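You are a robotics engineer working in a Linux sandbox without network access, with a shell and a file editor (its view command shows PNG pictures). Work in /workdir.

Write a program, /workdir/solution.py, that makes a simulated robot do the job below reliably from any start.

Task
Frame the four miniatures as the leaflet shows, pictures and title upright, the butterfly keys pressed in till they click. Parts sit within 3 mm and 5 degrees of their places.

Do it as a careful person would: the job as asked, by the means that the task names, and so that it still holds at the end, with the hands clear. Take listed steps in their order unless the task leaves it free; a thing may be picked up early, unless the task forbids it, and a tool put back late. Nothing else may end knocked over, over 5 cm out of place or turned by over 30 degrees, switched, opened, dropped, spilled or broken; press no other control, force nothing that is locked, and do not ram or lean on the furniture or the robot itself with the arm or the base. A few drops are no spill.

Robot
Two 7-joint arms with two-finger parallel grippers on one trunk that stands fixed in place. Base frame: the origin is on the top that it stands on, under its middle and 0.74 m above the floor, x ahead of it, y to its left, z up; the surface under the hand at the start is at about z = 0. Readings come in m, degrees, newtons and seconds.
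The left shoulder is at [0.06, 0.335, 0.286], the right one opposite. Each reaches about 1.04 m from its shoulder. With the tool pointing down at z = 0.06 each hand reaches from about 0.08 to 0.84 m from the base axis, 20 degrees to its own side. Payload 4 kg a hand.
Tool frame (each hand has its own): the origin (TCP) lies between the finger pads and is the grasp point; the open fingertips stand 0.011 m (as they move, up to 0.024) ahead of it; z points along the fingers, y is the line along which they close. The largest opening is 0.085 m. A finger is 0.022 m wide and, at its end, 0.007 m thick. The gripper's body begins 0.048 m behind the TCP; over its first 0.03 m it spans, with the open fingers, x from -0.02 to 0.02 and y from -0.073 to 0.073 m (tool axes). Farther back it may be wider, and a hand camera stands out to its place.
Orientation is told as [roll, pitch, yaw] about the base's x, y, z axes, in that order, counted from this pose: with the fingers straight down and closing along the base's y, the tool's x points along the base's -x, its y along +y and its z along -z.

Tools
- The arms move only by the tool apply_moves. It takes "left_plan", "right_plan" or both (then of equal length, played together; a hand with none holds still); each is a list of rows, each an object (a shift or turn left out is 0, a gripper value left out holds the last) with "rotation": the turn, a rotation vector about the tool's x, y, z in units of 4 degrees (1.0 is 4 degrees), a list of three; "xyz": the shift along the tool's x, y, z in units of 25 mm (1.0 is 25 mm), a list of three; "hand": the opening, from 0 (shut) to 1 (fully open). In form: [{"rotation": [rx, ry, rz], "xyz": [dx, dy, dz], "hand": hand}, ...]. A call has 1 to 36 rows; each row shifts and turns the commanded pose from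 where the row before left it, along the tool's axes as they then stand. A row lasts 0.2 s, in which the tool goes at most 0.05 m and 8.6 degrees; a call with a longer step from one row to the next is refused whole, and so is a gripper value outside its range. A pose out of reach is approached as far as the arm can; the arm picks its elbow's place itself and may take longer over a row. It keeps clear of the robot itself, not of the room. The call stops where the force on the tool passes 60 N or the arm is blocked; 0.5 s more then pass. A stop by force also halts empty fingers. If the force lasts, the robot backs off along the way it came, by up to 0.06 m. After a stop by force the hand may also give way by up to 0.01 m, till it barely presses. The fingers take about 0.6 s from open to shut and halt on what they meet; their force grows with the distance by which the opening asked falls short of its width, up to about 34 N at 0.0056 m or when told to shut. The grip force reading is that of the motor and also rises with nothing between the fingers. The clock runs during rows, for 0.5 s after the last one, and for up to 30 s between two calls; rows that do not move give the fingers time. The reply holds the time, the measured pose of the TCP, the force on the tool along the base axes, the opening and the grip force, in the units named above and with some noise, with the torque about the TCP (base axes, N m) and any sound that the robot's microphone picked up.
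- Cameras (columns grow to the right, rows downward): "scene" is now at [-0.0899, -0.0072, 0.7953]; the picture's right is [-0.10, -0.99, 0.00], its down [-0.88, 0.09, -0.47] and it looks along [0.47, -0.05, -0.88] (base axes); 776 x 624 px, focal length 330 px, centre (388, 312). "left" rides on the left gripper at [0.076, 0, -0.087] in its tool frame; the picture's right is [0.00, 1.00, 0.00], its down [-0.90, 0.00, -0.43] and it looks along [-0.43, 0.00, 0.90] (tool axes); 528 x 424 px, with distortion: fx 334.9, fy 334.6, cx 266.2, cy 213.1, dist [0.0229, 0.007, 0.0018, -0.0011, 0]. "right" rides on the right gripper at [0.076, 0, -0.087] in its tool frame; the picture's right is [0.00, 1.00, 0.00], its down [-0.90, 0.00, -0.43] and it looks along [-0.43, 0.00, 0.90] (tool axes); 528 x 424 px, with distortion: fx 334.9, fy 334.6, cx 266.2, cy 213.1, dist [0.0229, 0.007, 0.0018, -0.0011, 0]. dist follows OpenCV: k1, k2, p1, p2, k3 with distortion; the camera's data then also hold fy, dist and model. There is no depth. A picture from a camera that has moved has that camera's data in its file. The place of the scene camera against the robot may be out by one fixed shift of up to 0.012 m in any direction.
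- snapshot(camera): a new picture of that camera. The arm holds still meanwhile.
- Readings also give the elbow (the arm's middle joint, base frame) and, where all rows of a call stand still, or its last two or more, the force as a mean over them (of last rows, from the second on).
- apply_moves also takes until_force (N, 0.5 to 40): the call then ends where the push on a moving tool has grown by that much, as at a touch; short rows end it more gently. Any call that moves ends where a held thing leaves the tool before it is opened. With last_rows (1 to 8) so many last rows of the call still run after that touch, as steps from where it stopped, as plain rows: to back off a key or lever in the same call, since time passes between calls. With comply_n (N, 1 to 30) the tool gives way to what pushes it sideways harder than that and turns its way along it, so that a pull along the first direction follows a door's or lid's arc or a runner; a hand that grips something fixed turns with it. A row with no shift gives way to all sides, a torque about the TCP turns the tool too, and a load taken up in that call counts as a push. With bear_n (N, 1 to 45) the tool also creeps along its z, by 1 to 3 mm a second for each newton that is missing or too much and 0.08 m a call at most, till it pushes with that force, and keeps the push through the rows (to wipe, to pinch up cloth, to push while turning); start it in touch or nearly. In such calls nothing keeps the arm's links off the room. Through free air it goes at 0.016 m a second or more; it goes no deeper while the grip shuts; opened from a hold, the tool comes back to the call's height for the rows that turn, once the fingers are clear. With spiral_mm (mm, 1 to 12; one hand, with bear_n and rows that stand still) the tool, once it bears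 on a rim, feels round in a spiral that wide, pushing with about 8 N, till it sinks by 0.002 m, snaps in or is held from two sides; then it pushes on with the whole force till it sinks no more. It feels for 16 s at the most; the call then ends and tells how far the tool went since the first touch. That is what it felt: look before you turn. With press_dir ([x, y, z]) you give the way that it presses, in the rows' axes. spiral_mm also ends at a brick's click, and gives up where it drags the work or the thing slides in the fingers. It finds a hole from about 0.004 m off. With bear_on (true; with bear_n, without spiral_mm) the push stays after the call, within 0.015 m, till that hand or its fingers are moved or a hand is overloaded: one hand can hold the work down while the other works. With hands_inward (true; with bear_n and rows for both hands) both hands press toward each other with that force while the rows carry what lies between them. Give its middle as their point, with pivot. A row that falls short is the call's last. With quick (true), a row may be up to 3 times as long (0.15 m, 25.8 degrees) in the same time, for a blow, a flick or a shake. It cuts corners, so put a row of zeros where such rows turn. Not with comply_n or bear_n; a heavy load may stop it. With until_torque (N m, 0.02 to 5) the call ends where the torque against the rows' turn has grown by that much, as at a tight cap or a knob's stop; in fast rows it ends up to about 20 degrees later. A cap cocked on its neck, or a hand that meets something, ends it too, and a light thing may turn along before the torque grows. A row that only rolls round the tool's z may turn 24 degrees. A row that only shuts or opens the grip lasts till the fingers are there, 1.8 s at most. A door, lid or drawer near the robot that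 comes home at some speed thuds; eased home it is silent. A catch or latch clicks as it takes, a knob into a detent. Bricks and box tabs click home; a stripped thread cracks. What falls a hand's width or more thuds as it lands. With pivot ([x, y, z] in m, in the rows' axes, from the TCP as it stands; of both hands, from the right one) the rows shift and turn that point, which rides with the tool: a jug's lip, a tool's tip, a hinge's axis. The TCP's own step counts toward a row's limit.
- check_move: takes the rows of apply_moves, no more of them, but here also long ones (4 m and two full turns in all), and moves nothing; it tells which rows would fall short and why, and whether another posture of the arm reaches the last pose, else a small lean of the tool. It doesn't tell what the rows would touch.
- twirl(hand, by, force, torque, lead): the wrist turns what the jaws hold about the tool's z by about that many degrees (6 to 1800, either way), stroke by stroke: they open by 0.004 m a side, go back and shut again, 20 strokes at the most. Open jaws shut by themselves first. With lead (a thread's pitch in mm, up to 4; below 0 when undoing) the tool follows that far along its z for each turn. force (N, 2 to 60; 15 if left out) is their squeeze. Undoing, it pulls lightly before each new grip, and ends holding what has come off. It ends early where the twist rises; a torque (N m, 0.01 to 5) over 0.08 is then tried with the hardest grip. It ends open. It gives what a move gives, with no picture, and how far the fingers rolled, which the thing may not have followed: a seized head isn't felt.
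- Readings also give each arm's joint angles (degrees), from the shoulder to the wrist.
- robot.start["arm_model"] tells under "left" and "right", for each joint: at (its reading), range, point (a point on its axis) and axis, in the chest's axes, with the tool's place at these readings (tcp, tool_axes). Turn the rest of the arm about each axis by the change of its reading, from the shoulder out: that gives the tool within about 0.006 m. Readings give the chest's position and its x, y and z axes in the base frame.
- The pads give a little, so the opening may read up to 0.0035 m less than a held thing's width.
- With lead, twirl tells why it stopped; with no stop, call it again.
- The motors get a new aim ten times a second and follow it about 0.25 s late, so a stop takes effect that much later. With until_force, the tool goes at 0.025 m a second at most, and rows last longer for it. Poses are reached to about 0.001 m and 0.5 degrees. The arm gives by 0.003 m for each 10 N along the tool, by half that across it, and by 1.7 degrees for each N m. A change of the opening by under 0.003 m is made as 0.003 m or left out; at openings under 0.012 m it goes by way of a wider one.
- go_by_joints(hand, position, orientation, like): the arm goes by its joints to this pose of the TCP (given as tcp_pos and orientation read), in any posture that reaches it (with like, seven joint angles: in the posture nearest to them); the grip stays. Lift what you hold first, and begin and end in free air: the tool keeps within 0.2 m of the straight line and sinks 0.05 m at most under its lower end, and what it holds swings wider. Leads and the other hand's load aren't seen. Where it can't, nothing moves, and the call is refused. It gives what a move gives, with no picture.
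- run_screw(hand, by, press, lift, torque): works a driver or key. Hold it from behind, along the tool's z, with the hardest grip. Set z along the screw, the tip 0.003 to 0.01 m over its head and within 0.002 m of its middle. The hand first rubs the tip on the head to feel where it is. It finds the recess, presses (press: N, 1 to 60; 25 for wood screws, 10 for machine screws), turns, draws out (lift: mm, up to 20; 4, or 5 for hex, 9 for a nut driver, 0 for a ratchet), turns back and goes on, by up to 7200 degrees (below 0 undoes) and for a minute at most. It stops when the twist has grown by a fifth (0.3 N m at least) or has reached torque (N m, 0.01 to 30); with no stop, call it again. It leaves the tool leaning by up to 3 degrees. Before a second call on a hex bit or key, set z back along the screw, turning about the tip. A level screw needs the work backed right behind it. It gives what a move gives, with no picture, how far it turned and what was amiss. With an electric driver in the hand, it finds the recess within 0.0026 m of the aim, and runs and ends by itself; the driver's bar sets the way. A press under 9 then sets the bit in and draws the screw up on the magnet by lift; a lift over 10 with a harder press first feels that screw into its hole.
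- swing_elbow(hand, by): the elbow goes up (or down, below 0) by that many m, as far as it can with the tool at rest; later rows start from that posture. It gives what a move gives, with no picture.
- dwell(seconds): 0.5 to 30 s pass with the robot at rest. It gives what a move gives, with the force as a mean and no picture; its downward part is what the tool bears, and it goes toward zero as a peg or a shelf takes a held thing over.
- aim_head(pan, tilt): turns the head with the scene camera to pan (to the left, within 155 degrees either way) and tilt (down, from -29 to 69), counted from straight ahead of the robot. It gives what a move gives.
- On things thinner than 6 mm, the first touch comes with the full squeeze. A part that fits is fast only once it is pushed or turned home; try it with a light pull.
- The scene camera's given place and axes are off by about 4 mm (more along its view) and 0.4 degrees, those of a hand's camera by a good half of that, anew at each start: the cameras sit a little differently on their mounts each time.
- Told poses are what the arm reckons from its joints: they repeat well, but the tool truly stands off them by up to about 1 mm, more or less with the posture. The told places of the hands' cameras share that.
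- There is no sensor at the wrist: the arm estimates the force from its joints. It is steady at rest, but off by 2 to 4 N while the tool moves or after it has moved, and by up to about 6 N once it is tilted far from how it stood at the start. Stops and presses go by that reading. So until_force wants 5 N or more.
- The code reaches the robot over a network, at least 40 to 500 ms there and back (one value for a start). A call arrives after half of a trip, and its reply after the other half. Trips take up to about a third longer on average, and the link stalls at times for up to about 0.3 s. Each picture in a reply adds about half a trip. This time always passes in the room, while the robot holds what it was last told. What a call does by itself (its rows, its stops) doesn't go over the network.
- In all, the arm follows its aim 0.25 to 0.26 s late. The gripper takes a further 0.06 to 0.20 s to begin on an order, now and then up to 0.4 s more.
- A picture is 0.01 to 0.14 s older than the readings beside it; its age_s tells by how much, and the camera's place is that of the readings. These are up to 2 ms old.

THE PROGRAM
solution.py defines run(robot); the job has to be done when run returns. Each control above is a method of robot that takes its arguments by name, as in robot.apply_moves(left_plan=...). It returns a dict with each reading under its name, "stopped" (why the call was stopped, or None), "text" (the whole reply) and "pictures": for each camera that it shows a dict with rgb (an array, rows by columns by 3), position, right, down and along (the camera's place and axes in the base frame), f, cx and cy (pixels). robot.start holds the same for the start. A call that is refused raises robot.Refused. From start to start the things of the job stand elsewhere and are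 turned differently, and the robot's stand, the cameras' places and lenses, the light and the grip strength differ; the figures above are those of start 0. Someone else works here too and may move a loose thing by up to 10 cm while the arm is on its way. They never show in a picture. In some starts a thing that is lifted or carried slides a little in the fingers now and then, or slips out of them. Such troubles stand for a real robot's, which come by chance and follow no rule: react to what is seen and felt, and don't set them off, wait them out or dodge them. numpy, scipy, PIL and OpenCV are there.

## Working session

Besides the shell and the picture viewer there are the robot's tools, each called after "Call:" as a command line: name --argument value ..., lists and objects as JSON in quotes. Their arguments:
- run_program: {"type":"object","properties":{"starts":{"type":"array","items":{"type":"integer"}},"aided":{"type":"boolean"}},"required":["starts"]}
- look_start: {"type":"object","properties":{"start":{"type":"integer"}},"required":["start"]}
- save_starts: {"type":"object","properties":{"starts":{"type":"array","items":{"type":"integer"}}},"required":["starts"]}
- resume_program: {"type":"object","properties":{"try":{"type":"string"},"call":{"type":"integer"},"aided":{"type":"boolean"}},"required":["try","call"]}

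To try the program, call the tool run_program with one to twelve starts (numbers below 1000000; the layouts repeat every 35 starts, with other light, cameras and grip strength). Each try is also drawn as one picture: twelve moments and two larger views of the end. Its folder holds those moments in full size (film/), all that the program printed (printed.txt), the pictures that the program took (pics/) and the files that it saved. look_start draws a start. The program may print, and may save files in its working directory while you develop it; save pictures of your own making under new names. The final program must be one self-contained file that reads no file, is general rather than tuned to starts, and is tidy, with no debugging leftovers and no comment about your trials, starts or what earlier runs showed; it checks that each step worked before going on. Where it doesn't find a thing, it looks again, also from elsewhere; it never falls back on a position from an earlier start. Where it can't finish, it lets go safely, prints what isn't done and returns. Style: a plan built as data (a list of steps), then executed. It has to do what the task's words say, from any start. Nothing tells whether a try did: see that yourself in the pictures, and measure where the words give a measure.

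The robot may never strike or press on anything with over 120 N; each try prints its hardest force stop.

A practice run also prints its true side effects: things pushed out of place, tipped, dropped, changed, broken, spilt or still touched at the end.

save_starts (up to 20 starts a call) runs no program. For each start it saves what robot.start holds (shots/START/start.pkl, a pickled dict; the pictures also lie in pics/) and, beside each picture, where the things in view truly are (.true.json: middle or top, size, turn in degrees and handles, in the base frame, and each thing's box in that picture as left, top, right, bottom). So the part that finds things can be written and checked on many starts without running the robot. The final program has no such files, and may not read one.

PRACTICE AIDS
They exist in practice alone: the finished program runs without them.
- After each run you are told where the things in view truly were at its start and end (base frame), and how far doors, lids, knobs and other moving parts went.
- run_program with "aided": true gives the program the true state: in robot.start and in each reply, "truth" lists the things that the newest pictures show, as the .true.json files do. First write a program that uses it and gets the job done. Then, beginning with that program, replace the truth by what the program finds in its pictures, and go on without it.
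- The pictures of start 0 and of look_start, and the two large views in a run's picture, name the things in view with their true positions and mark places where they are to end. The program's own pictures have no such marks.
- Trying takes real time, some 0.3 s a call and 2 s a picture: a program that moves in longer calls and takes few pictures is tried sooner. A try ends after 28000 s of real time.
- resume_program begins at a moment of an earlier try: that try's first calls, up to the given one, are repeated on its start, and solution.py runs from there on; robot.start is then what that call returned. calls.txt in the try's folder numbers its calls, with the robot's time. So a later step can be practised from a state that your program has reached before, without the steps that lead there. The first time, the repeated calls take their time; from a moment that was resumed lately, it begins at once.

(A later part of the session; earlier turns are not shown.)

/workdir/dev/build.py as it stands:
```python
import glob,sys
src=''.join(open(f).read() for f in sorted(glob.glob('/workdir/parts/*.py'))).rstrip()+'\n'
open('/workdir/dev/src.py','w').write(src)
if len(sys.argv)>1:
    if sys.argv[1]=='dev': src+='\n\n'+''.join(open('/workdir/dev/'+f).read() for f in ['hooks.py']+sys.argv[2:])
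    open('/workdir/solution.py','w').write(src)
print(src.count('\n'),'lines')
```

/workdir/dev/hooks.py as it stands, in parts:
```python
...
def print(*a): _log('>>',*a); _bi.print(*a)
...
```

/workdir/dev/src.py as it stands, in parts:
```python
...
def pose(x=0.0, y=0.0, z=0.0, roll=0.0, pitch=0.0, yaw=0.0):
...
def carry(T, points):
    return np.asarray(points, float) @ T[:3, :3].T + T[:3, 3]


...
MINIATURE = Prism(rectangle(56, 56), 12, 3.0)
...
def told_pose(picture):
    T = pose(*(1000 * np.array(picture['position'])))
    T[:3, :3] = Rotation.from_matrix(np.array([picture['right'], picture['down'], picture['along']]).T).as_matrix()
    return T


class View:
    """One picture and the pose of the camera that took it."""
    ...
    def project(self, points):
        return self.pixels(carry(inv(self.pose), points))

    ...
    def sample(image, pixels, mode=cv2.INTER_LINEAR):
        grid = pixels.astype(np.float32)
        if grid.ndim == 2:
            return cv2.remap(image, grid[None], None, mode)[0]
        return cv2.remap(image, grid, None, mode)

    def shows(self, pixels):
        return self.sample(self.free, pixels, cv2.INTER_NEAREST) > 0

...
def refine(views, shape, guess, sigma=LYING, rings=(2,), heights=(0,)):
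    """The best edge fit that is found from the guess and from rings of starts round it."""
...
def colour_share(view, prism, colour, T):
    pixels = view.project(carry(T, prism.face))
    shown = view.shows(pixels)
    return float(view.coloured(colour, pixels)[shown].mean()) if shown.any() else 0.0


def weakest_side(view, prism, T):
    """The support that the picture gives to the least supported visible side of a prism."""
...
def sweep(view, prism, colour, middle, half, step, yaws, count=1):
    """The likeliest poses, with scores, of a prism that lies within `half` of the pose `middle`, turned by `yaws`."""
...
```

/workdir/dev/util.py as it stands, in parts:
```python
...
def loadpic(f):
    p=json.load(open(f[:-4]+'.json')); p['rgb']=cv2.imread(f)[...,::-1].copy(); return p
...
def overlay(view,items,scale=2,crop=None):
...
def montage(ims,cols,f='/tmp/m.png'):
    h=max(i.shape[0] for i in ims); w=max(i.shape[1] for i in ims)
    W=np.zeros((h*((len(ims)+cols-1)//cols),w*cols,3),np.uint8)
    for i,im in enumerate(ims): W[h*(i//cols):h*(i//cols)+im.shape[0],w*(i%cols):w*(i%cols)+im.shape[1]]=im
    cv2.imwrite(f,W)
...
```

```bash
cd /workdir && cut -c1-190 runs/026_start126/log.txt | sed -n 1,110p
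```

```text
1 snapshot scene
     fit find_frame BOARD [417.85, 2.27, 0.0, 0.0, -0.0, 0.34] d [1.85, 2.27, 0.0, 0.0, -0.0, 0.34] sup 0.91 seen 1.00
2 go_by l  t 9.3 [444.5, 262.4, 369.9] [-0.1, 0.0, 169.9] F [-0.6, -0.2, 0.2] w 85.3 0.1 [9, 10, -1, 83, 0, 86, 0]  
3 go_by r  t 17.4 [192.8, -696.9, 370.2] [-0.1, 0.0, 109.8] F [0.5, -1.5, -0.6] w 85.3 0.0 [-68, 10, 3, 83, -1, 86, 1]  
4 go_by l  t 21.2 [442.4, 2.0, 189.5] [-0.2, 0.0, -179.6] F [-0.5, 2.1, 0.6] w 85.3 0.0 [22, 36, -30, 84, 19, 65, -57]  
5 snapshot left
6 go_by l  t 31.2 [392.6, 1.9, 189.9] [-0.2, -0.1, 0.5] F [-1.2, 3.8, -0.8] w 85.3 0.1 [20, 33, -38, 92, 22, 63, 116]  
7 snapshot left
     fit solve_camera group [423.7, -7.32, 17.74, 0.06, 0.0, -0.07] d [-0.2, 0.38, 2.74, 0.06, 0.0, -0.4] sup 0.94 seen 1.00
     fit solve_camera group [416.18, -3.32, 17.77, 0.06, 0.11, -0.14] d [0.29, 0.42, 2.77, 0.06, 0.11, -0.48] sup 0.91 seen 1.00
8 go_by l  t 38.9 [444.2, 262.4, 370.7] [-0.1, 0.1, 170.1] F [-1.4, -0.3, 1.2] w 85.3 0.0 [10, 10, 0, 83, 0, 86, 0]  
9 go_by r  t 41.1 [366.9, -621.2, 332.9] [3.3, -0.8, 127.0] F [-0.7, -1.1, -0.1] w 85.3 0.1 [-42, 17, -1, 82, 4, 83, -12]  
10 go_by r  t 44.8 [444.4, -5.4, 189.8] [0.1, 0.2, 179.6] F [0.5, -0.6, 0.2] w 85.3 0.0 [22, 36, -30, 84, 19, 65, -56]  
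11 snapshot right
12 go_by r  t 54.9 [395.3, -5.2, 189.9] [0.2, 0.0, -0.3] F [0.5, 0.6, 0.8] w 85.3 0.1 [20, 33, -38, 92, 22, 63, 116]  
13 snapshot right
     fit solve_camera group [420.14, -2.89, 12.88, 0.13, 0.12, -0.12] d [-1.8, 0.41, -2.13, 0.13, 0.12, 0.01] sup 0.93 seen 1.00
     fit solve_camera group [419.94, -7.47, 12.9, -0.23, 0.16, -0.19] d [2.01, 1.82, -2.11, -0.23, 0.16, -0.06] sup 0.89 seen 1.00
14 go_by r  t 61.1 [365.4, -612.1, 333.5] [1.7, -2.7, 171.6] F [1.3, 0.5, -2.1] w 85.3 0.0 [-40, 16, 1, 83, 3, 82, 32]  
15 go_by r  t 63.6 [193.0, -696.4, 370.7] [-0.2, 0.0, 110.2] F [0.3, 1.0, -1.1] w 85.3 0.1 [-67, 10, 4, 83, -1, 86, 2]  
16 snapshot scene
     fit list_parts MOULDING [146.67, -24.02, 0.0, -0.0, -0.0, 86.25] d [0.64, 0.24, -0.0, 0.0, 0.0, -1.62] sup 0.96 seen 1.00
     fit list_parts MOULDING [803.54, -20.56, 0.0, -0.0, -0.0, 92.95] d [2.64, 0.09, -0.0, 0.0, 0.0, -2.92] sup 0.43 seen 1.00
     fit list_parts MOULDING [687.48, -59.04, 0.0, -0.0, -0.0, 98.14] d [0.27, 2.33, -0.0, 0.0, -0.0, -1.73] sup 0.49 seen 1.00
     fit list_parts MINIATURE [357.98, 161.94, 0.0, 0.0, -0.0, -3.25] d [0.66, 1.1, 0.0, 0.0, -0.0, -3.12] sup 0.90 seen 1.00
     fit list_parts MINIATURE [249.39, 149.23, 0.0, -0.0, -0.0, 15.11] d [0.12, 0.12, -0.0, -0.0, 0.0, 5.24] sup 0.89 seen 1.00
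     fit list_parts PLATE [620.37, 166.07, 0.0, -0.0, -0.0, 83.29] d [-2.2, 5.67, -0.0, -0.0, 0.0, 3.42] sup 0.87 seen 1.00
     fit list_parts KEY [204.69, 34.81, 0.0, -0.0, -0.0, 52.92] d [-0.14, 1.46, -0.0, -0.0, -0.0, -6.95] sup 0.99 seen 1.00
     fit list_parts KEY [213.65, -16.5, 0.0, -0.0, 0.0, 121.41] d [-0.68, 6.26, -0.0, -0.0, 0.0, 31.54] sup 0.77 seen 1.00
17 go_by r  t 68.3 [193.5, -696.4, 370.3] [-0.1, -0.1, 110.3] F [0.4, 1.1, -1.1] w 85.3 0.1 [-67, 10, 4, 83, -1, 86, 2]  
18 snapshot right
     fit list_parts MOULDING [222.73, -286.98, 0.0, 0.0, 0.0, -146.19] d [1.93, 0.14, -0.0, -0.0, 0.0, 1.94] sup 0.28 seen 0.76
     fit list_parts KEY [273.52, -151.78, 0.0, -0.0, -0.0, 102.64] d [0.19, 0.08, 0.0, -0.0, -0.0, 12.77] sup 0.94 seen 1.00
19 go_by r  t 71.5 [193.5, -696.5, 370.3] [-0.1, -0.1, 110.3] F [0.5, 1.1, -1.2] w 85.3 0.2 [-67, 10, 4, 83, -1, 86, 2]  
20 go_by l  t 72.4 [444.2, 262.3, 370.4] [-0.1, 0.0, 170.1] F [-1.6, -0.3, 1.1] w 85.3 0.0 [10, 10, 0, 83, 0, 86, 0]  
21 snapshot left
22 go_by l  t 76.9 [357.9, 161.8, 118.9] [0.0, 0.2, 86.8] F [-1.0, 1.8, 1.0] w 85.3 0.0 [-3, 28, -42, 120, 28, 42, 35]  
23 snapshot left
     fit inspect MINIATURE [251.02, 148.85, -0.01, -0.0, -0.0, 16.72] d [1.48, -0.79, -0.01, -0.0, -0.0, 1.61] sup 0.85 seen 1.00
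     fit lying MINIATURE [358.63, 161.41, 0.01, 0.0, -0.0, -3.83] d [0.68, -0.49, 0.01, 0.0, -0.0, -0.58] sup 0.84 seen 1.00
     fit lying MINIATURE [358.63, 161.41, 0.01, -0.0, -0.0, 86.17] d [0.49, -0.63, 0.01, -0.0, -0.0, -1.83] sup 0.84 seen 1.00
24 apply l  t 79.3 [358.0, 161.5, 50.4] [0.0, 0.1, 86.4] F [-1.6, 0.9, -0.6] w 69.3 0.1 [6, 36, -32, 125, 38, 30, 26]  
25 snapshot left
     fit check_before_grip MINIATURE [358.3, 161.93, 0.03, 0.0, 0.0, -94.13] d [-0.49, -0.36, 0.02, 0.0, 0.0, -0.3] sup 0.81 seen 1.00
26 apply l {'until_force': 8.0} t 82.4 [358.1, 161.8, 24.2] [0.0, 0.1, 85.8] F [-0.8, -0.7, 0.6] w 69.3 0.0 [9, 39, -27, 126, 42, 25, 23]  
27 apply l  t 84.2 [358.1, 161.8, 24.2] [0.0, 0.1, 85.8] F [-0.7, -0.9, 0.7] w 56.0 39.7 [9, 39, -28, 126, 42, 25, 23]  
28 apply l  t 86.0 [357.8, 161.6, 84.7] [-0.1, 0.1, 85.9] F [0.6, 0.9, 1.6] w 56.0 38.8 [2, 32, -38, 123, 33, 36, 32]  
29 go_by l  t 91.9 [383.8, 31.3, 94.0] [-0.1, -0.1, 179.6] F [-0.3, 1.9, 0.9] w 56.0 40.0 [21, 38, -33, 104, 28, 46, -67]  
30 snapshot left
     fit held green miniature [383.11, 31.32, 69.25, 0.14, -0.55, -0.61] d [-0.46, -0.03, -0.57, 0.04, -0.76, -0.21] sup 0.89 seen 0.76
     fit measure group [383.88, 30.94, 15.13, -0.01, 0.02, -0.14] d [-0.14, 0.16, 0.13, -0.01, 0.02, -0.01] sup 0.95 seen 0.33
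31 apply l  t 94.1 [384.5, 30.9, 62.8] [-0.1, -0.5, -179.9] F [-1.0, 0.1, 0.8] w 56.0 40.1 [22, 41, -30, 105, 29, 42, -69]  
32 apply l {'until_force': 8.0} t 97.3 [383.8, 31.2, 39.9] [-0.1, -0.2, -179.8] F [-0.4, 2.2, -0.2] w 56.0 39.6 [24, 43, -28, 106, 31, 38, -70] stopped in row 11 (left hand): touch 
33 apply l  t 99.0 [385.0, 31.0, 39.7] [-0.2, -0.7, -179.8] F [-0.4, 1.8, 0.6] w 60.7 0.0 [24, 44, -28, 105, 30, 39, -70]  
34 apply l  t 100.4 [384.3, 31.7, 74.9] [-0.1, -0.7, -179.8] F [-1.8, 0.9, -1.0] w 60.7 0.1 [22, 40, -31, 104, 28, 44, -67]  
35 apply l  t 101.7 [384.4, 30.8, 135.2] [0.0, -0.1, -179.9] F [-0.5, 0.7, 1.1] w 85.3 0.0 [20, 34, -34, 101, 23, 52, -64]  
36 snapshot left
     fit sits group [420.28, -5.53, 15.43, -0.03, 0.01, -0.12] d [0.34, -0.23, 0.42, -0.03, 0.01, 0.01] sup 0.87 seen 0.66
     fit sits MINIATURE [385.13, 30.54, 16.51, -0.03, 0.06, 0.1] d [0.78, -0.01, 0.6, -0.0, 0.05, 0.22] sup 0.95 seen 1.00
37 go_by l  t 106.3 [444.3, 262.6, 370.3] [-0.1, 0.0, 169.9] F [-1.5, 0.1, 1.4] w 85.3 0.0 [8, 11, -2, 83, 0, 86, 0]  
38 snapshot scene
39 go_by r  t 108.6 [193.5, -696.8, 370.5] [-0.1, -0.1, 110.3] F [0.5, 1.1, -1.3] w 85.3 0.0 [-67, 10, 4, 83, -1, 86, 2]  
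40 snapshot right
41 go_by r  t 110.6 [193.5, -696.8, 370.5] [-0.1, -0.1, 110.3] F [0.6, 1.2, -1.3] w 85.3 0.1 [-67, 10, 4, 83, -1, 86, 2]  
42 go_by l  t 111.5 [444.3, 262.4, 369.9] [-0.1, -0.1, 169.9] F [-1.5, -0.1, 1.3] w 85.3 0.0 [8, 11, -2, 83, 0, 86, 0]  
43 snapshot left
44 go_by l  t 115.4 [421.2, -186.8, 137.5] [0.0, 9.9, 135.3] F [-1.4, 2.7, 0.8] w 85.3 0.1 [43, 48, -26, 71, 26, 57, -28]  
45 snapshot left
46 apply l  t 116.9 [385.6, -221.2, 137.5] [-0.1, 9.9, 134.9] F [-1.5, 1.5, 0.7] w 85.3 0.1 [48, 49, -26, 68, 26, 58, -32]  
47 snapshot left
     fit sits group [420.4, -5.04, 15.06, -0.01, 0.02, -0.07] d [0.46, 0.25, 0.06, -0.01, 0.02, 0.06] sup 0.70 seen 0.44
     fit sits MINIATURE [456.44, 30.91, 15.54, -0.01, 0.02, -0.07] d [0.0, 0.0, 0.0, 0.0, 0.0, 0.0] sup 0.00 seen 0.00
48 go_by l  t 120.3 [421.6, -26.2, 138.6] [0.1, 10.1, 134.9] F [-0.2, 0.7, -0.4] w 85.3 0.1 [23, 35, -33, 99, 28, 43, -23]  
49 snapshot left
50 apply l  t 121.8 [386.6, -62.2, 137.9] [0.0, 10.0, 134.9] F [-0.3, 1.9, 0.0] w 85.3 0.1 [30, 35, -31, 98, 28, 44, -30]  
51 snapshot left
     fit sits group [420.28, -5.07, 15.34, 0.01, 0.01, -0.11] d [0.34, 0.23, 0.33, 0.01, 0.01, 0.03] sup 0.91 seen 0.87
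     fit sits MINIATURE [455.57, 27.6, 15.82, 0.03, 0.01, -0.16] d [-0.78, -3.27, -0.01, 0.02, 0.0, -0.06] sup 0.68 seen 0.88
52 go_by l  t 126.1 [397.7, 125.5, 137.9] [0.0, 10.0, 179.9] F [-1.1, 1.5, 0.8] w 85.3 0.1 [2, 27, -45, 118, 41, 42, -74]  
53 snapshot left
54 apply l  t 127.7 [397.4, 74.2, 137.9] [-0.1, 9.9, 179.9] F [-1.8, 0.9, 0.3] w 85.3 0.0 [11, 30, -43, 112, 41, 46, -78]  
55 snapshot left
     fit sits group [420.09, -4.7, 14.99, -0.01, -0.0, -0.06] d [0.15, 0.6, -0.02, -0.01, -0.0, 0.07] sup 0.80 seen 0.54
     fit sits MINIATURE [454.65, 35.1, 15.84, -0.0, 0.0, -0.15] d [-1.49, 3.83, 0.36, 0.01, 0.0, -0.08] sup 0.68 seen 1.00
56 go_by l  t 132.0 [395.6, 237.6, 137.8] [0.0, 10.1, -89.7] F [-1.6, -0.5, 0.5] w 85.3 0.1 [25, 22, 2, 116, 12, 47, -122]  
57 snapshot left
58 apply l  t 133.5 [445.5, 237.4, 137.6] [-0.1, 10.1, -89.8] F [-0.6, 2.2, 1.3] w 85.3 0.2 [22, 27, 2, 108, 11, 50, -118]  
59 snapshot left
     fit sits group [420.04, -4.85, 15.14, 0.03, 0.01, 0.19] d [0.1, 0.44, 0.14, 0.03, 0.01, 0.32] sup 0.76 seen 0.25
     fit sits MINIATURE [455.92, 31.26, 15.65, 0.03, 0.01, 0.19] d [0.0, 0.0, 0.0, 0.0, 0.0, 0.0] sup 0.00 seen 0.00
60 go_by l  t 137.4 [226.7, -195.1, 137.4] [-0.1, 10.1, -179.9] F [-1.4, 0.3, 0.4] w 85.3 0.1 [63, 43, -27, 81, 32, 62, -99]  
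61 snapshot left
62 apply l  t 139.0 [227.1, -244.6, 137.6] [-0.2, 10.0, -179.8] F [-0.4, 1.2, -1.4] w 85.3 0.1 [66, 49, -26, 69, 32, 68, -97]  
63 snapshot left
     fit sits group [420.32, -5.36, 15.0, 0.0, 0.0, -0.11] d [0.38, -0.07, -0.0, 0.0, 0.0, 0.02] sup 0.99 seen 0.06
     fit sits MINIATURE [456.39, 30.57, 15.5, 0.0, 0.0, -0.11] d [0.0, 0.0, 0.0, 0.0, 0.0, 0.0] sup 0.00 seen 0.00
64 go_by l  t 142.8 [227.3, -34.8, 138.3] [0.2, 10.1, -179.9] F [-0.6, -0.5, -1.5] w 85.3 0.0 [42, 30, -42, 112, 40, 50, -108]  
65 snapshot left
66 apply l  t 144.4 [227.1, -84.9, 137.8] [0.0, 10.0, -179.9] F [-1.1, 0.7, -0.2] w 85.3 0.0 [47, 35, -41, 103, 40, 55, -108]  
67 snapshot left
     fit sits group [420.06, -5.41, 15.11, 0.02, 0.02, -0.16] d [0.13, -0.12, 0.1, 0.02, 0.02, -0.03] sup 0.91 seen 0.25
     fit sits MINIATURE [456.16, 30.49, 15.61, 0.02, 0.02, -0.16] d [0.0, 0.0, 0.0, 0.0, 0.0, 0.0] sup 0.00 seen 0.00
68 go_by l  t 148.2 [216.4, 101.8, 137.7] [0.1, 10.2, -135.1] F [-0.2, 2.4, -1.7] w 85.3 0.0 [66, 14, -1, 129, 15, 41, -122]  
69 snapshot left
70 apply l  t 149.8 [252.4, 66.7, 137.8] [-0.1, 10.2, -135.2] F [0.2, 2.5, -0.9] w 85.3 0.1 [63, 19, 0, 121, 14, 44, -118]  
71 snapshot left
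     fit sits group [420.05, -5.17, 15.0, -0.0, 0.0, -0.07] d [0.11, 0.13, -0.01, -0.0, 0.0, 0.06] sup 0.87 seen 0.31
     fit sits MINIATURE [454.82, 31.42, 15.47, -0.0, 0.0, -0.11] d [-1.27, 0.63, -0.03, -0.0, -0.0, -0.05] sup 0.49 seen 0.04
72 go_by l  t 153.8 [226.0, 204.8, 127.9] [-0.1, 25.2, -90.1] F [-0.3, 1.5, -0.9] w 85.3 0.0 [92, 25, 46, 130, -1, 50, -135]  
73 snapshot left
```

View /workdir/runs/026_start126/pics/023_scene.png

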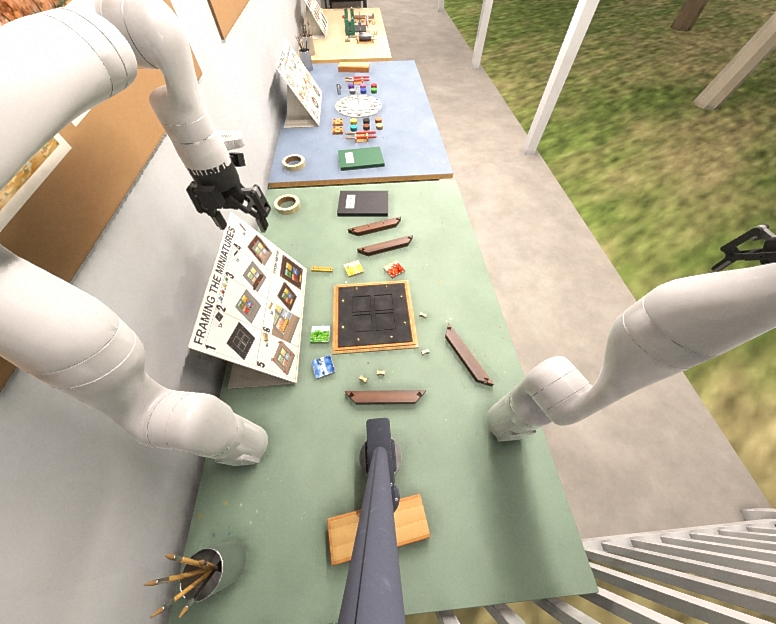

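```bash
cd /workdir && python3 - <<'E'
from dev.util import *
R=Run('026_start126')
for n in (0,1,16,38):
    r=[r for m,nm,kw,r in R.log if m==n][0]
    print(n,[(t['name'],np.round(np.array(t['centre'])*1000).tolist(),t['yaw']) for t in r['truth'] if 'mini' in t['name']])
E
grep -n '>>' runs/026_start126/log.txt; cut -c1-150 runs/026_start126/log.txt | sed -n 111,290p | grep -v 'fit sits' | grep -v snapshot
```

```text
0 [('green miniature painting', [358.0, 162.0, 6.0], -94.0), ('yellow miniature painting', [616.0, 54.0, 6.0], -73.0), ('red miniature painting', [600.0, -90.0, 6.0], -60.0), ('blue miniature painting', [251.0, 149.0, 6.0], 17.0)]
1 [('green miniature painting', [358.0, 162.0, 6.0], -94.0), ('yellow miniature painting', [616.0, 54.0, 6.0], -73.0), ('red miniature painting', [600.0, -90.0, 6.0], -60.0), ('blue miniature painting', [251.0, 149.0, 6.0], 17.0)]
16 [('green miniature painting', [358.0, 162.0, 6.0], -94.0), ('yellow miniature painting', [616.0, 54.0, 6.0], -73.0), ('red miniature painting', [600.0, -90.0, 6.0], -60.0), ('blue miniature painting', [251.0, 149.0, 6.0], 17.0)]
38 [('green miniature painting', [384.0, 31.0, 21.0], 0.0), ('yellow miniature painting', [616.0, 54.0, 6.0], -73.0), ('red miniature painting', [600.0, -90.0, 6.0], -60.0), ('blue miniature painting', [251.0, 149.0, 6.0], 17.0)]
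245:>> fit the yellow miniature: no yellow miniature is to be found within reach
955:>> fit the bottom left key: the butterfly key slipped out of the fingers
1211:>> fit the bottom left key: the butterfly key cannot be gripped so that it reaches its place
1321:>> CRASH RuntimeError('too many calls') [(922, 'rise'), (890, 'move'), (875, 'play'), (1771, 'call')]
74 apply l  t 155.4 [275.5, 205.3, 127.7] [-0.4, 25.2, -90.1] F [-0.2, 1.2, -0.5] w 85.3 0.1 [83, 28, 46, 125, -1, 51, -128]  
76 go_by l  t 163.4 [591.5, -187.2, 137.5] [0.2, 9.9, 135.2] F [0.0, 1.3, -0.1] w 85.3 0.2 [39, 65, -21, 32, 20, 75, -6]  
78 apply l  t 164.9 [555.5, -222.0, 136.8] [0.0, 9.9, 135.2] F [-0.1, 0.7, 0.7] w 85.3 0.1 [44, 65, -20, 32, 20, 75, -10]  
80 go_by l  t 168.4 [591.3, -26.7, 138.6] [0.2, 10.0, 135.2] F [-0.2, 0.3, 0.3] w 85.3 0.0 [21, 49, -25, 69, 20, 57, -1]  
82 apply l  t 169.9 [556.2, -62.6, 137.6] [0.0, 10.0, 135.2] F [0.8, 2.5, -0.7] w 85.3 0.0 [26, 48, -24, 71, 20, 56, -6]  
     fit lying MINIATURE [620.32, 40.42, 0.0, 0.0, -0.0, 17.6] d [0.1, 2.16, 0.0, 0.0, -0.0, 1.6] sup 0.39 seen 0.89
84 go_by l  t 173.0 [591.7, 133.4, 138.3] [0.2, 10.1, 135.2] F [-0.6, 2.1, 0.7] w 85.3 0.1 [1, 41, -29, 85, 19, 49, 12]  
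86 apply l  t 174.5 [556.6, 97.6, 138.2] [0.0, 10.0, 135.2] F [0.1, 1.5, 0.1] w 85.3 0.1 [6, 39, -28, 90, 19, 46, 6]  
     fit lying MINIATURE [615.44, 54.06, 0.01, -0.0, 0.0, 16.75] d [0.18, -0.32, 0.01, -0.0, 0.0, 0.75] sup 0.76 seen 1.00
88 go_by l  t 183.2 [566.0, 236.3, 137.8] [-0.2, 9.9, -90.2] F [0.0, 0.4, -0.7] w 85.3 0.0 [0, 42, -27, 83, 30, 65, -126]  
90 apply l  t 184.7 [614.9, 236.7, 137.3] [-0.4, 9.9, -90.3] F [-1.8, 0.8, -0.1] w 85.3 0.1 [1, 48, -27, 72, 31, 71, -123]  
92 go_by l  t 190.6 [104.2, -164.1, 127.4] [0.0, 25.1, 90.0] F [-0.6, 0.9, 1.0] w 85.3 0.0 [55, 32, -38, 118, 60, 19, -49]  
94 apply l  t 192.1 [54.9, -164.7, 127.7] [0.1, 25.1, 90.2] F [-1.0, 0.2, -0.4] w 85.3 0.0 [66, 30, -34, 118, 62, 20, -58]  
96 go_by l  t 201.5 [102.2, -84.7, 138.2] [-0.2, 10.0, -0.2] F [-2.4, 1.2, 2.0] w 85.3 0.0 [51, 34, -38, 104, 13, 50, 87]  
98 apply l  t 203.0 [102.6, -33.9, 137.6] [-0.3, 10.0, -0.2] F [-1.3, 1.3, 0.5] w 85.3 0.0 [45, 29, -41, 114, 12, 45, 89]  
100 go_by l  t 206.0 [102.8, 75.4, 137.7] [0.1, 9.7, 0.0] F [-1.3, 1.4, -1.0] w 85.3 0.0 [23, 22, -58, 131, 14, 40, 89]  
102 apply l  t 207.5 [102.7, 126.0, 137.0] [0.0, 9.7, -0.1] F [-2.3, 2.2, 0.5] w 85.3 0.0 [10, 17, -65, 138, 10, 38, 98]  
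104 go_by l  t 211.3 [122.1, 183.1, 109.4] [0.0, 40.1, -45.0] F [-2.5, 0.9, 0.1] w 85.3 0.1 [16, 50, -58, 123, 23, 68, 132]  
106 apply l  t 212.8 [157.3, 219.5, 109.7] [-0.1, 40.0, -45.0] F [-1.0, 1.5, -1.2] w 85.3 0.2 [8, 50, -58, 124, 26, 70, 137]  
108 go_by l  t 218.4 [321.2, 205.1, 248.1] [27.2, -6.1, 66.0] F [-1.9, 1.0, 0.3] w 85.3 0.0 [2, 28, -40, 96, 14, 91, 67]  
109 go_by l  t 222.6 [444.3, 262.6, 369.9] [0.0, -0.1, 170.1] F [-1.0, 2.2, 0.8] w 85.3 0.0 [8, 11, -2, 83, 0, 86, 0]  
110 go_by r  t 225.2 [359.7, -693.6, 320.4] [2.2, 0.7, 140.3] F [-0.8, -0.1, 1.0] w 85.3 0.1 [-49, 22, 0, 77, 2, 80, 9]  
111 go_by r  t 228.3 [724.9, -219.2, 138.0] [0.0, 10.0, -135.1] F [-1.8, -0.1, -0.5] w 85.3 0.0 [-2, 54, -22, 56, 14, 64, 30]  
113 apply r  t 230.9 [761.6, -254.4, 138.6] [0.0, 10.0, -135.2] F [0.6, 0.6, 0.8] w 85.3 0.0 [-4, 60, -22, 43, 14, 71, 35]  
115 go_by r  t 234.5 [726.7, -60.2, 138.8] [0.0, 10.0, -135.2] F [1.7, -0.6, -1.2] w 85.3 0.0 [14, 61, -21, 41, 16, 71, 18]  
117 apply r  t 237.0 [761.9, -94.6, 138.3] [0.0, 10.0, -135.2] F [-0.2, -0.1, 0.0] w 85.3 0.1 [12, 66, -21, 30, 15, 77, 23]  
119 go_by r  t 241.4 [703.6, 77.6, 126.6] [0.2, 25.0, -135.1] F [1.6, 1.4, 0.2] w 85.3 0.2 [21, 57, -22, 57, 18, 44, 6]  
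121 apply r  t 242.8 [739.0, 42.4, 127.4] [0.0, 25.0, -135.1] F [-0.2, 1.3, -0.9] w 85.3 0.1 [17, 60, -24, 52, 17, 48, 11]  
123 go_by r  t 246.4 [628.3, -543.5, 256.9] [2.4, 11.3, 170.8] F [0.5, 0.8, -1.2] w 85.3 0.1 [-21, 35, -1, 69, 1, 65, 11]  
124 go_by r  t 249.6 [193.2, -697.0, 369.7] [-0.1, -0.1, 109.9] F [1.0, 0.3, 0.7] w 85.3 0.1 [-68, 10, 3, 83, -1, 86, 1]  
125 go_by l  t 253.9 [726.9, 260.8, 137.5] [0.0, 10.0, -135.1] F [-1.3, 1.4, -0.9] w 85.3 0.0 [1, 56, -23, 53, 29, 70, -68]  
127 apply l  t 255.5 [761.5, 225.1, 137.5] [-0.2, 9.9, -135.2] F [-0.7, 1.5, -0.3] w 85.3 0.0 [6, 63, -22, 37, 29, 79, -66]  
129 go_by l  t 260.7 [283.0, -159.1, 145.8] [1.4, 6.7, 91.7] F [0.2, 0.4, 1.4] w 85.3 0.1 [32, 49, -57, 86, 43, 62, -8]  
130 go_by l  t 263.2 [133.6, -134.6, 146.0] [0.1, 9.9, 44.9] F [-1.3, 1.4, 0.4] w 85.3 0.1 [39, 44, -61, 100, 38, 53, 24]  
131 go_by l  t 265.7 [-56.7, -220.5, 137.6] [0.2, 10.0, 45.0] F [-1.4, 0.6, 0.0] w 85.3 0.1 [71, 49, -52, 85, 39, 56, 6]  
133 apply l  t 267.2 [-91.8, -185.3, 137.9] [0.0, 10.0, 45.0] F [-1.6, 1.4, 0.5] w 85.3 0.2 [74, 46, -52, 91, 40, 53, -1]  
135 go_by l  t 276.4 [-115.0, -113.8, 127.9] [-0.1, 24.8, -89.8] F [-0.7, -0.1, -1.5] w 85.3 0.1 [86, 59, -48, 67, 26, 90, 140]  
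137 apply l  t 277.9 [-65.3, -113.4, 127.5] [-0.3, 24.9, -89.8] F [-1.8, 2.7, 0.3] w 85.3 0.0 [80, 58, -49, 70, 27, 89, 144]  
139 go_by l  t 283.6 [127.6, -73.4, 135.5] [-0.2, 24.7, -89.8] F [-1.9, 0.7, -0.8] w 85.3 0.1 [56, 53, -52, 82, 33, 88, 158]  
140 go_by l  t 285.9 [139.3, 108.4, 117.8] [-0.5, 40.0, -45.2] F [-1.7, 0.8, -0.4] w 85.3 0.0 [36, 43, -33, 109, 6, 71, 152]  
141 go_by l  t 288.2 [-48.0, 184.1, 109.8] [0.1, 40.0, -45.0] F [-4.1, 0.6, 1.7] w 85.3 0.1 [55, 36, -38, 135, -10, 44, 141]  
143 apply l  t 289.7 [-12.4, 220.1, 109.8] [-0.2, 40.1, -45.0] F [-3.3, 0.9, 0.3] w 85.3 0.0 [47, 35, -37, 140, -6, 44, 146]  
145 go_by l  t 297.0 [369.8, 154.7, 313.3] [8.8, -4.8, 115.4] F [-2.2, 0.5, 0.1] w 85.3 0.0 [27, 14, 2, 90, -4, 85, 39]  
146 go_by l  t 299.9 [444.4, 262.4, 370.1] [0.2, 0.0, 170.1] F [-2.3, 1.9, -0.3] w 85.3 0.1 [12, 10, 4, 83, -1, 86, 1]  
147 go_by r  t 302.6 [389.1, -731.8, 317.8] [5.0, 5.8, 130.1] F [0.8, -0.2, -2.0] w 85.3 0.0 [-47, 25, 1, 73, 5, 77, -3]  
148 go_by r  t 306.6 [874.3, -196.9, 128.1] [-0.2, 24.9, 179.9] F [2.0, -0.9, -0.3] w 85.3 0.1 [6, 68, -23, 31, 29, 59, -20]  
150 apply r  t 308.1 [874.5, -246.6, 127.8] [-0.3, 24.9, 179.9] F [2.2, 0.0, -0.8] w 85.3 0.0 [1, 66, -23, 35, 28, 57, -17]  
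152 go_by r  t 313.1 [846.1, -37.0, 109.0] [0.0, 40.0, 179.9] F [2.9, 0.1, 0.5] w 85.3 0.1 [19, 64, -20, 52, 57, 38, -61]  
154 apply r  t 314.6 [846.2, -87.1, 109.4] [0.0, 40.1, 180.0] F [1.7, 0.9, -0.8] w 85.3 0.0 [15, 61, -18, 60, 58, 33, -61]  
156 go_by r  t 321.0 [854.3, 56.9, 109.4] [0.0, 39.8, -134.9] F [2.8, 1.5, 1.2] w 85.3 0.1 [15, 72, -21, 34, 3, 39, 28]  
158 apply r  t 322.6 [888.2, 21.6, 109.1] [-0.1, 39.8, -134.9] F [2.6, 1.6, -1.0] w 85.3 0.1 [14, 78, -22, 20, 2, 48, 33]  
160 go_by r  t 326.9 [712.6, -569.4, 247.5] [-2.1, 18.6, 174.7] F [1.1, 0.3, 0.5] w 85.3 0.1 [-24, 44, -1, 55, -8, 64, 21]  
161 go_by r  t 329.9 [193.1, -695.6, 369.9] [0.1, 0.1, 110.0] F [0.6, -0.8, -0.6] w 85.3 0.0 [-68, 10, 3, 84, 0, 86, 1]  
162 go_by l  t 333.2 [876.2, 283.5, 127.6] [0.2, 25.0, 179.9] F [1.0, 1.3, 0.2] w 85.3 0.0 [4, 64, 0, 37, 2, 54, -4]  
164 apply l  t 334.7 [875.6, 234.0, 127.6] [0.0, 25.1, 179.9] F [-0.5, 2.7, -1.2] w 85.3 0.1 [8, 65, 2, 35, 2, 55, -9]  
>> fit the yellow miniature: no yellow miniature is to be found within reach
166 go_by l  t 339.0 [443.8, 262.2, 370.1] [0.0, 0.2, 170.2] F [0.1, 1.3, -0.1] w 85.3 0.1 [9, 10, -1, 83, 0, 86, 0]  
168 go_by r  t 341.1 [193.6, -695.4, 370.0] [0.2, 0.0, 110.2] F [-0.3, -0.3, -1.4] w 85.3 0.0 [-68, 10, 3, 84, 0, 86, 1]  
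170 go_by r  t 343.1 [193.6, -695.4, 370.0] [0.2, 0.0, 110.2] F [-0.3, -0.3, -1.4] w 85.3 0.0 [-68, 10, 3, 84, 0, 86, 1]  
171 go_by l  t 344.1 [444.2, 262.2, 369.8] [0.1, 0.0, 170.2] F [0.3, 1.4, -0.2] w 85.3 0.0 [9, 10, -1, 83, 0, 86, 0]  
173 go_by l  t 347.8 [420.9, -186.7, 137.8] [-0.1, 9.8, 134.9] F [-0.5, 1.4, 1.2] w 85.3 0.1 [43, 48, -27, 71, 26, 57, -28]  
175 apply l  t 349.3 [386.1, -222.1, 137.4] [-0.2, 9.8, 134.9] F [0.3, 1.7, 0.7] w 85.3 0.2 [49, 49, -26, 68, 27, 59, -32]  
177 go_by l  t 352.7 [422.0, -26.8, 138.4] [0.2, 10.2, 135.0] F [-0.4, 1.1, 0.5] w 85.3 0.0 [23, 35, -33, 99, 28, 43, -23]  
179 apply l  t 354.4 [386.2, -61.9, 138.2] [0.0, 10.1, 135.0] F [-1.0, 1.7, -0.3] w 85.3 0.1 [30, 35, -32, 98, 28, 44, -30]  
181 go_by l  t 358.8 [397.8, 125.1, 137.9] [0.2, 9.8, -179.9] F [-0.1, 1.4, 0.5] w 85.3 0.0 [2, 27, -45, 118, 40, 42, -73]  
183 apply l  t 360.3 [397.4, 74.6, 137.3] [0.1, 9.8, -180.0] F [-0.4, 0.9, 0.5] w 85.3 0.1 [11, 30, -43, 112, 41, 45, -78]  
185 go_by l  t 364.5 [395.3, 236.9, 138.0] [-0.1, 10.0, -89.9] F [-0.7, 1.7, 0.3] w 85.3 0.0 [24, 22, 0, 116, 12, 47, -122]  
187 apply l  t 366.0 [446.4, 237.5, 137.0] [-0.3, 10.0, -90.0] F [-0.6, 1.0, -1.4] w 85.3 0.2 [21, 27, 1, 108, 12, 50, -118]  
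189 go_by l  t 370.0 [226.5, -195.1, 138.0] [0.0, 10.3, -180.0] F [-0.5, 2.9, 0.2] w 85.3 0.2 [63, 43, -27, 81, 32, 62, -99]  
191 apply l  t 371.7 [226.4, -244.4, 137.7] [-0.1, 10.2, -179.9] F [-0.4, 1.0, -1.0] w 85.3 0.0 [66, 49, -26, 69, 32, 68, -97]  
193 go_by l  t 375.6 [227.0, -35.2, 138.0] [0.1, 9.8, -179.9] F [-1.4, 2.4, -0.4] w 85.3 0.0 [42, 30, -42, 112, 40, 50, -108]  
195 apply l  t 377.1 [227.1, -84.6, 137.4] [-0.2, 9.7, -179.9] F [0.1, 2.1, -0.1] w 85.3 0.0 [48, 35, -40, 103, 40, 55, -108]  
197 go_by l  t 381.1 [216.8, 101.6, 137.5] [0.2, 10.0, -134.9] F [-0.7, 0.8, 0.2] w 85.3 0.2 [66, 14, 0, 129, 14, 41, -122]  
```

```bash
cd /workdir && python3 dev/build.py && python3 - <<'E'
from dev.util import *
R=Run('026_start126')
Ty=pose(615.5,54,0,yaw=-73); Tr=pose(600,-90,0,yaw=-60)
ims=[]
for n in (16,85,87,81):
    fs=[q for q in R.fits if n in q['ns']]
    p=loadpic(R.file[n])
    v=View(p,fs[0]['cams'][fs[0]['ns'].index(n)] if fs else told_pose(p))
    for T,c in ((Ty,'yellow'),(Tr,'red')):
        s=refine([v],MINIATURE,T,rings=(3,))
        px=v.project(carry(s.pose,MINIATURE.face))
        if not v.shows(px).any(): continue
        t=v.sample(v.tones,px)
        sc=sweep(v,MINIATURE,c,pose(*T[:2,3]),(20,20),3,range(0,90,10))[0][0]
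        print(n,c,'sup %.2f share %.2f weakest %.2f score %.2f'%(s.support,colour_share(v,MINIATURE,c,s.pose),weakest_side(v,MINIATURE,s.pose),sc),np.percentile(t,[10,50,90],axis=0).T.round(2).tolist(), v.sample(v.image,px).mean(0))
        ims.append(cv2.resize(overlay(v,[],4,(v.project(carry(T,[(0,0,6)]))[0],14 if n==16 else 60)),(400,400)))
montage(ims,4)
E
grep -n 'fit lying MINIATURE' runs/026_start126/log.txt | head; sed -n 290,340p runs/026_start126/log.txt | cut -c1-150
```

```text
1755 lines
16 yellow sup 0.90 share 0.15 weakest 0.81 score 0.64 [[0.07, 0.07, 0.09], [-0.56, -0.23, 0.09], [0.29, 0.34, 0.35]] [252.7  251.3  174.01]
16 red sup 0.93 share 0.34 weakest 0.86 score 0.72 [[0.08, 0.6, 0.94], [-0.38, -0.14, 0.01], [-0.64, -0.26, 0.32]] [237.98 156.98 118.24]
85 yellow sup 0.76 share 0.32 weakest 0.82 score 0.98 [[0.1, 0.1, 0.12], [-0.74, -0.35, 0.14], [0.12, 0.16, 0.16]] [252.95 251.09 171.82]
87 yellow sup 0.83 share 0.32 weakest 0.82 score 1.00 [[0.1, 0.1, 0.13], [-0.74, -0.35, 0.14], [0.13, 0.17, 0.17]] [252.81 250.78 171.43]
81 yellow sup 0.70 share 0.49 weakest 0.50 score 0.89 [[0.09, 0.1, 0.18], [-1.38, -0.59, 0.14], [-0.15, 0.09, 0.09]] [236.97 232.7  129.94]
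81 red sup 0.92 share 0.45 weakest 0.82 score 1.13 [[0.09, 0.67, 1.17], [-0.53, -0.21, 0.12], [-1.1, -0.51, 0.09]] [244.55 156.51 122.98]
40:     fit lying MINIATURE [358.63, 161.41, 0.01, 0.0, -0.0, -3.83] d [0.68, -0.49, 0.01, 0.0, -0.0, -0.58] sup 0.84 seen 1.00
41:     fit lying MINIATURE [358.63, 161.41, 0.01, -0.0, -0.0, 86.17] d [0.49, -0.63, 0.01, -0.0, -0.0, -1.83] sup 0.84 seen 1.00
127:     fit lying MINIATURE [620.32, 40.42, 0.0, 0.0, -0.0, 17.6] d [0.1, 2.16, 0.0, 0.0, -0.0, 1.6] sup 0.39 seen 0.89
134:     fit lying MINIATURE [615.44, 54.06, 0.01, -0.0, 0.0, 16.75] d [0.18, -0.32, 0.01, -0.0, 0.0, 0.75] sup 0.76 seen 1.00
313:     fit lying MINIATURE [622.13, 36.14, 0.0, 0.0, -0.0, 17.59] d [-0.29, -2.18, 0.0, 0.0, -0.0, 1.59] sup 0.38 seen 0.91
320:     fit lying MINIATURE [615.95, 53.28, 0.01, -0.0, 0.0, 16.99] d [-0.23, 0.03, 0.01, -0.0, 0.0, 0.99] sup 0.80 seen 1.00
325:     fit lying MINIATURE [615.39, 53.86, 0.02, -0.0, 0.0, -72.63] d [-0.72, -0.36, 0.01, 0.0, 0.0, 0.38] sup 0.87 seen 1.00
326:     fit lying MINIATURE [615.39, 53.86, 0.01, 0.0, -0.0, 17.37] d [0.31, -0.52, 0.01, 0.0, -0.0, 1.37] sup 0.87 seen 1.00
412:     fit lying MINIATURE [600.61, -89.88, 0.0, -0.0, 0.0, 29.83] d [0.25, 0.79, 0.0, -0.0, 0.0, -2.17] sup 0.90 seen 1.00
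416:     fit lying MINIATURE [600.31, -89.95, -0.0, -0.0, -0.0, -60.47] d [-0.09, -0.29, -0.01, -0.0, -0.0, -0.3] sup 0.85 seen 1.00
198 snapshot left
199 apply l  t 382.5 [252.4, 66.2, 137.9] [0.0, 10.1, -134.9] F [-1.0, 1.6, 0.2] w 85.3 0.0 [63, 19, 0, 121, 14, 44, -118]  
200 snapshot left
     fit sits group [420.18, -4.83, 14.92, 0.03, -0.02, -0.04] d [0.24, 0.47, -0.08, 0.03, -0.02, 0.09] sup 0.82 seen 0.31
     fit sits MINIATURE [455.09, 31.15, 15.44, 0.03, -0.02, -0.0] d [-1.12, 0.0, -0.02, -0.0, -0.0, 0.04] sup 0.48 seen 0.04
201 go_by l  t 386.6 [225.4, 205.1, 127.7] [0.1, 24.9, -89.8] F [-0.2, 1.1, -0.4] w 85.3 0.0 [92, 25, 46, 131, -1, 50, -135]  
202 snapshot left
203 apply l  t 388.1 [275.6, 205.5, 127.6] [-0.2, 24.9, -89.9] F [-2.7, 2.2, -0.4] w 85.3 0.0 [83, 28, 46, 125, -1, 50, -128]  
204 snapshot left
     fit sits group [419.94, -5.3, 15.0, 0.0, -0.0, -0.13] d [0.0, 0.0, 0.0, 0.0, 0.0, 0.0] sup 0.00 seen 0.00
     fit sits MINIATURE [456.02, 30.62, 15.5, 0.0, -0.0, -0.13] d [0.0, 0.0, 0.0, 0.0, 0.0, 0.0] sup 0.00 seen 0.00
205 go_by l  t 396.2 [591.3, -187.1, 137.5] [0.0, 9.6, 135.2] F [-0.3, 1.4, -0.4] w 85.3 0.0 [39, 65, -22, 31, 21, 76, -6]  
206 snapshot left
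207 apply l  t 397.8 [556.2, -222.0, 138.2] [-0.3, 10.1, 135.1] F [-0.7, 1.0, -0.5] w 85.3 0.0 [44, 65, -21, 32, 21, 75, -10]  
208 snapshot left
     fit sits group [420.49, -4.91, 15.16, -0.02, -0.02, -0.03] d [0.55, 0.38, 0.16, -0.02, -0.02, 0.1] sup 0.82 seen 0.25
     fit sits MINIATURE [456.51, 31.07, 15.66, -0.02, -0.02, -0.03] d [0.0, 0.0, 0.0, 0.0, 0.0, 0.0] sup 0.00 seen 0.00
209 go_by l  t 401.5 [591.9, -26.8, 138.2] [-0.1, 10.1, 135.1] F [-0.4, 0.8, -1.0] w 85.3 0.2 [21, 49, -25, 69, 21, 57, -1]  
210 snapshot left
211 apply l  t 403.1 [556.4, -62.2, 138.1] [-0.3, 10.1, 135.1] F [-0.5, 1.5, 0.0] w 85.3 0.0 [26, 48, -24, 71, 21, 55, -7]  
212 snapshot left
     fit sits group [420.29, -4.77, 15.33, -0.0, -0.05, -0.07] d [0.35, 0.53, 0.33, -0.0, -0.05, 0.06] sup 0.88 seen 0.41
     fit sits MINIATURE [455.97, 27.76, 16.02, -0.0, -0.03, -0.2] d [-0.36, -3.42, 0.16, 0.0, 0.02, -0.13] sup 0.37 seen 0.86
     fit lying MINIATURE [622.13, 36.14, 0.0, 0.0, -0.0, 17.59] d [-0.29, -2.18, 0.0, 0.0, -0.0, 1.59] sup 0.38 seen 0.91
213 go_by l  t 406.3 [591.7, 132.7, 137.8] [-0.1, 10.2, 135.1] F [-1.4, 1.6, 0.9] w 85.3 0.1 [1, 41, -29, 86, 20, 49, 11]  
214 snapshot left
215 apply l  t 407.8 [556.5, 98.0, 138.2] [-0.3, 10.1, 135.1] F [-0.1, 2.6, 0.0] w 85.3 0.0 [6, 39, -28, 90, 20, 46, 5]  
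216 snapshot left
     fit sits group [420.58, -4.75, 14.98, 0.01, 0.0, -0.01] d [0.64, 0.54, -0.02, 0.01, 0.0, 0.12] sup 0.80 seen 0.25
     fit sits MINIATURE [459.99, 31.89, 15.16, 0.02, -0.07, 0.07] d [3.41, 0.64, -0.32, 0.01, -0.07, 0.08] sup 0.44 seen 0.60
     fit lying MINIATURE [615.95, 53.28, 0.01, -0.0, 0.0, 16.99] d [-0.23, 0.03, 0.01, -0.0, 0.0, 0.99] sup 0.80 seen 1.00
217 go_by l  t 411.7 [615.9, 52.9, 119.4] [0.0, 0.1, 107.0] F [-1.6, 0.8, -0.1] w 85.3 0.1 [16, 54, -25, 60, 22, 70, 34]  
218 snapshot left
     fit inspect MOULDING [686.51, -60.39, 0.0, -0.0, -0.0, 96.79] d [-1.19, 1.15, 0.0, -0.0, -0.0, -1.35] sup 0.09 seen 0.35
     fit inspect PLATE [624.68, 166.27, -0.0, -0.0, 0.0, 81.48] d [0.7, -4.25, -0.0, -0.0, 0.0, -1.81] sup 0.95 seen 1.00
     fit lying MINIATURE [615.39, 53.86, 0.02, -0.0, 0.0, -72.63] d [-0.72, -0.36, 0.01, 0.0, 0.0, 0.38] sup 0.87 seen 1.00
     fit lying MINIATURE [615.39, 53.86, 0.01, 0.0, -0.0, 17.37] d [0.31, -0.52, 0.01, 0.0, -0.0, 1.37] sup 0.87 seen 1.00
219 apply l  t 414.1 [615.6, 53.9, 49.9] [0.0, 0.0, 107.5] F [-0.2, 0.8, 0.1] w 69.3 0.1 [16, 59, -24, 64, 23, 62, 33]  
220 snapshot left
     fit check_before_grip MINIATURE [615.82, 53.83, 0.05, -0.0, 0.0, -72.59] d [0.16, 0.4, 0.03, -0.0, 0.0, 0.04] sup 0.86 seen 1.00
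221 apply l {'until_force': 8.0} t 417.3 [615.5, 53.5, 23.7] [0.0, 0.0, 107.5] F [-1.8, 1.2, 0.3] w 69.3 0.0 [16, 61, -23, 64, 23, 59, 32]  
222 apply l  t 419.4 [615.7, 53.9, 24.1] [0.0, 0.1, 107.5] F [-0.3, 2.0, -0.2] w 56.0 39.8 [16, 61, -23, 64, 23, 59, 32]  
223 apply l  t 421.1 [615.4, 53.9, 84.5] [0.0, 0.1, 107.5] F [-0.6, 1.3, 1.5] w 56.0 40.0 [16, 56, -24, 62, 22, 66, 33]  
224 go_by l  t 426.6 [456.3, 30.4, 94.2] [0.1, -0.3, 179.8] F [-1.3, 1.8, 1.4] w 56.0 40.4 [20, 42, -28, 92, 24, 51, -56]  
225 snapshot left
     fit held yellow miniature [455.75, 30.26, 70.34, -0.1, -0.16, -0.26] d [-0.49, -0.1, 0.19, -0.0, -0.57, -0.07] sup 0.88 seen 0.76
     fit measure group [455.84, 30.8, 15.29, 0.01, -0.02, -0.07] d [-0.18, 0.18, 0.29, 0.01, -0.02, 0.06] sup 0.89 seen 0.53
226 apply l  t 428.9 [456.7, 30.5, 61.9] [0.1, -0.3, 179.8] F [-0.1, 0.5, -0.5] w 56.0 39.8 [21, 45, -26, 94, 25, 47, -58]  
227 apply l {'until_force': 8.0} t 432.0 [456.4, 30.5, 39.2] [0.1, -0.3, 179.8] F [-1.1, 0.9, 1.0] w 56.0 39.5 [22, 47, -25, 95, 26, 44, -58] stopped 
228 apply l  t 433.4 [456.4, 30.5, 39.2] [0.1, -0.3, 179.8] F [-0.9, 1.0, 0.5] w 60.7 0.0 [22, 47, -25, 95, 26, 44, -58]  
229 apply l  t 434.7 [455.8, 30.5, 74.3] [0.1, -0.2, 179.8] F [-1.1, 1.0, 0.0] w 60.7 0.2 [21, 44, -26, 94, 24, 48, -57]  
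```

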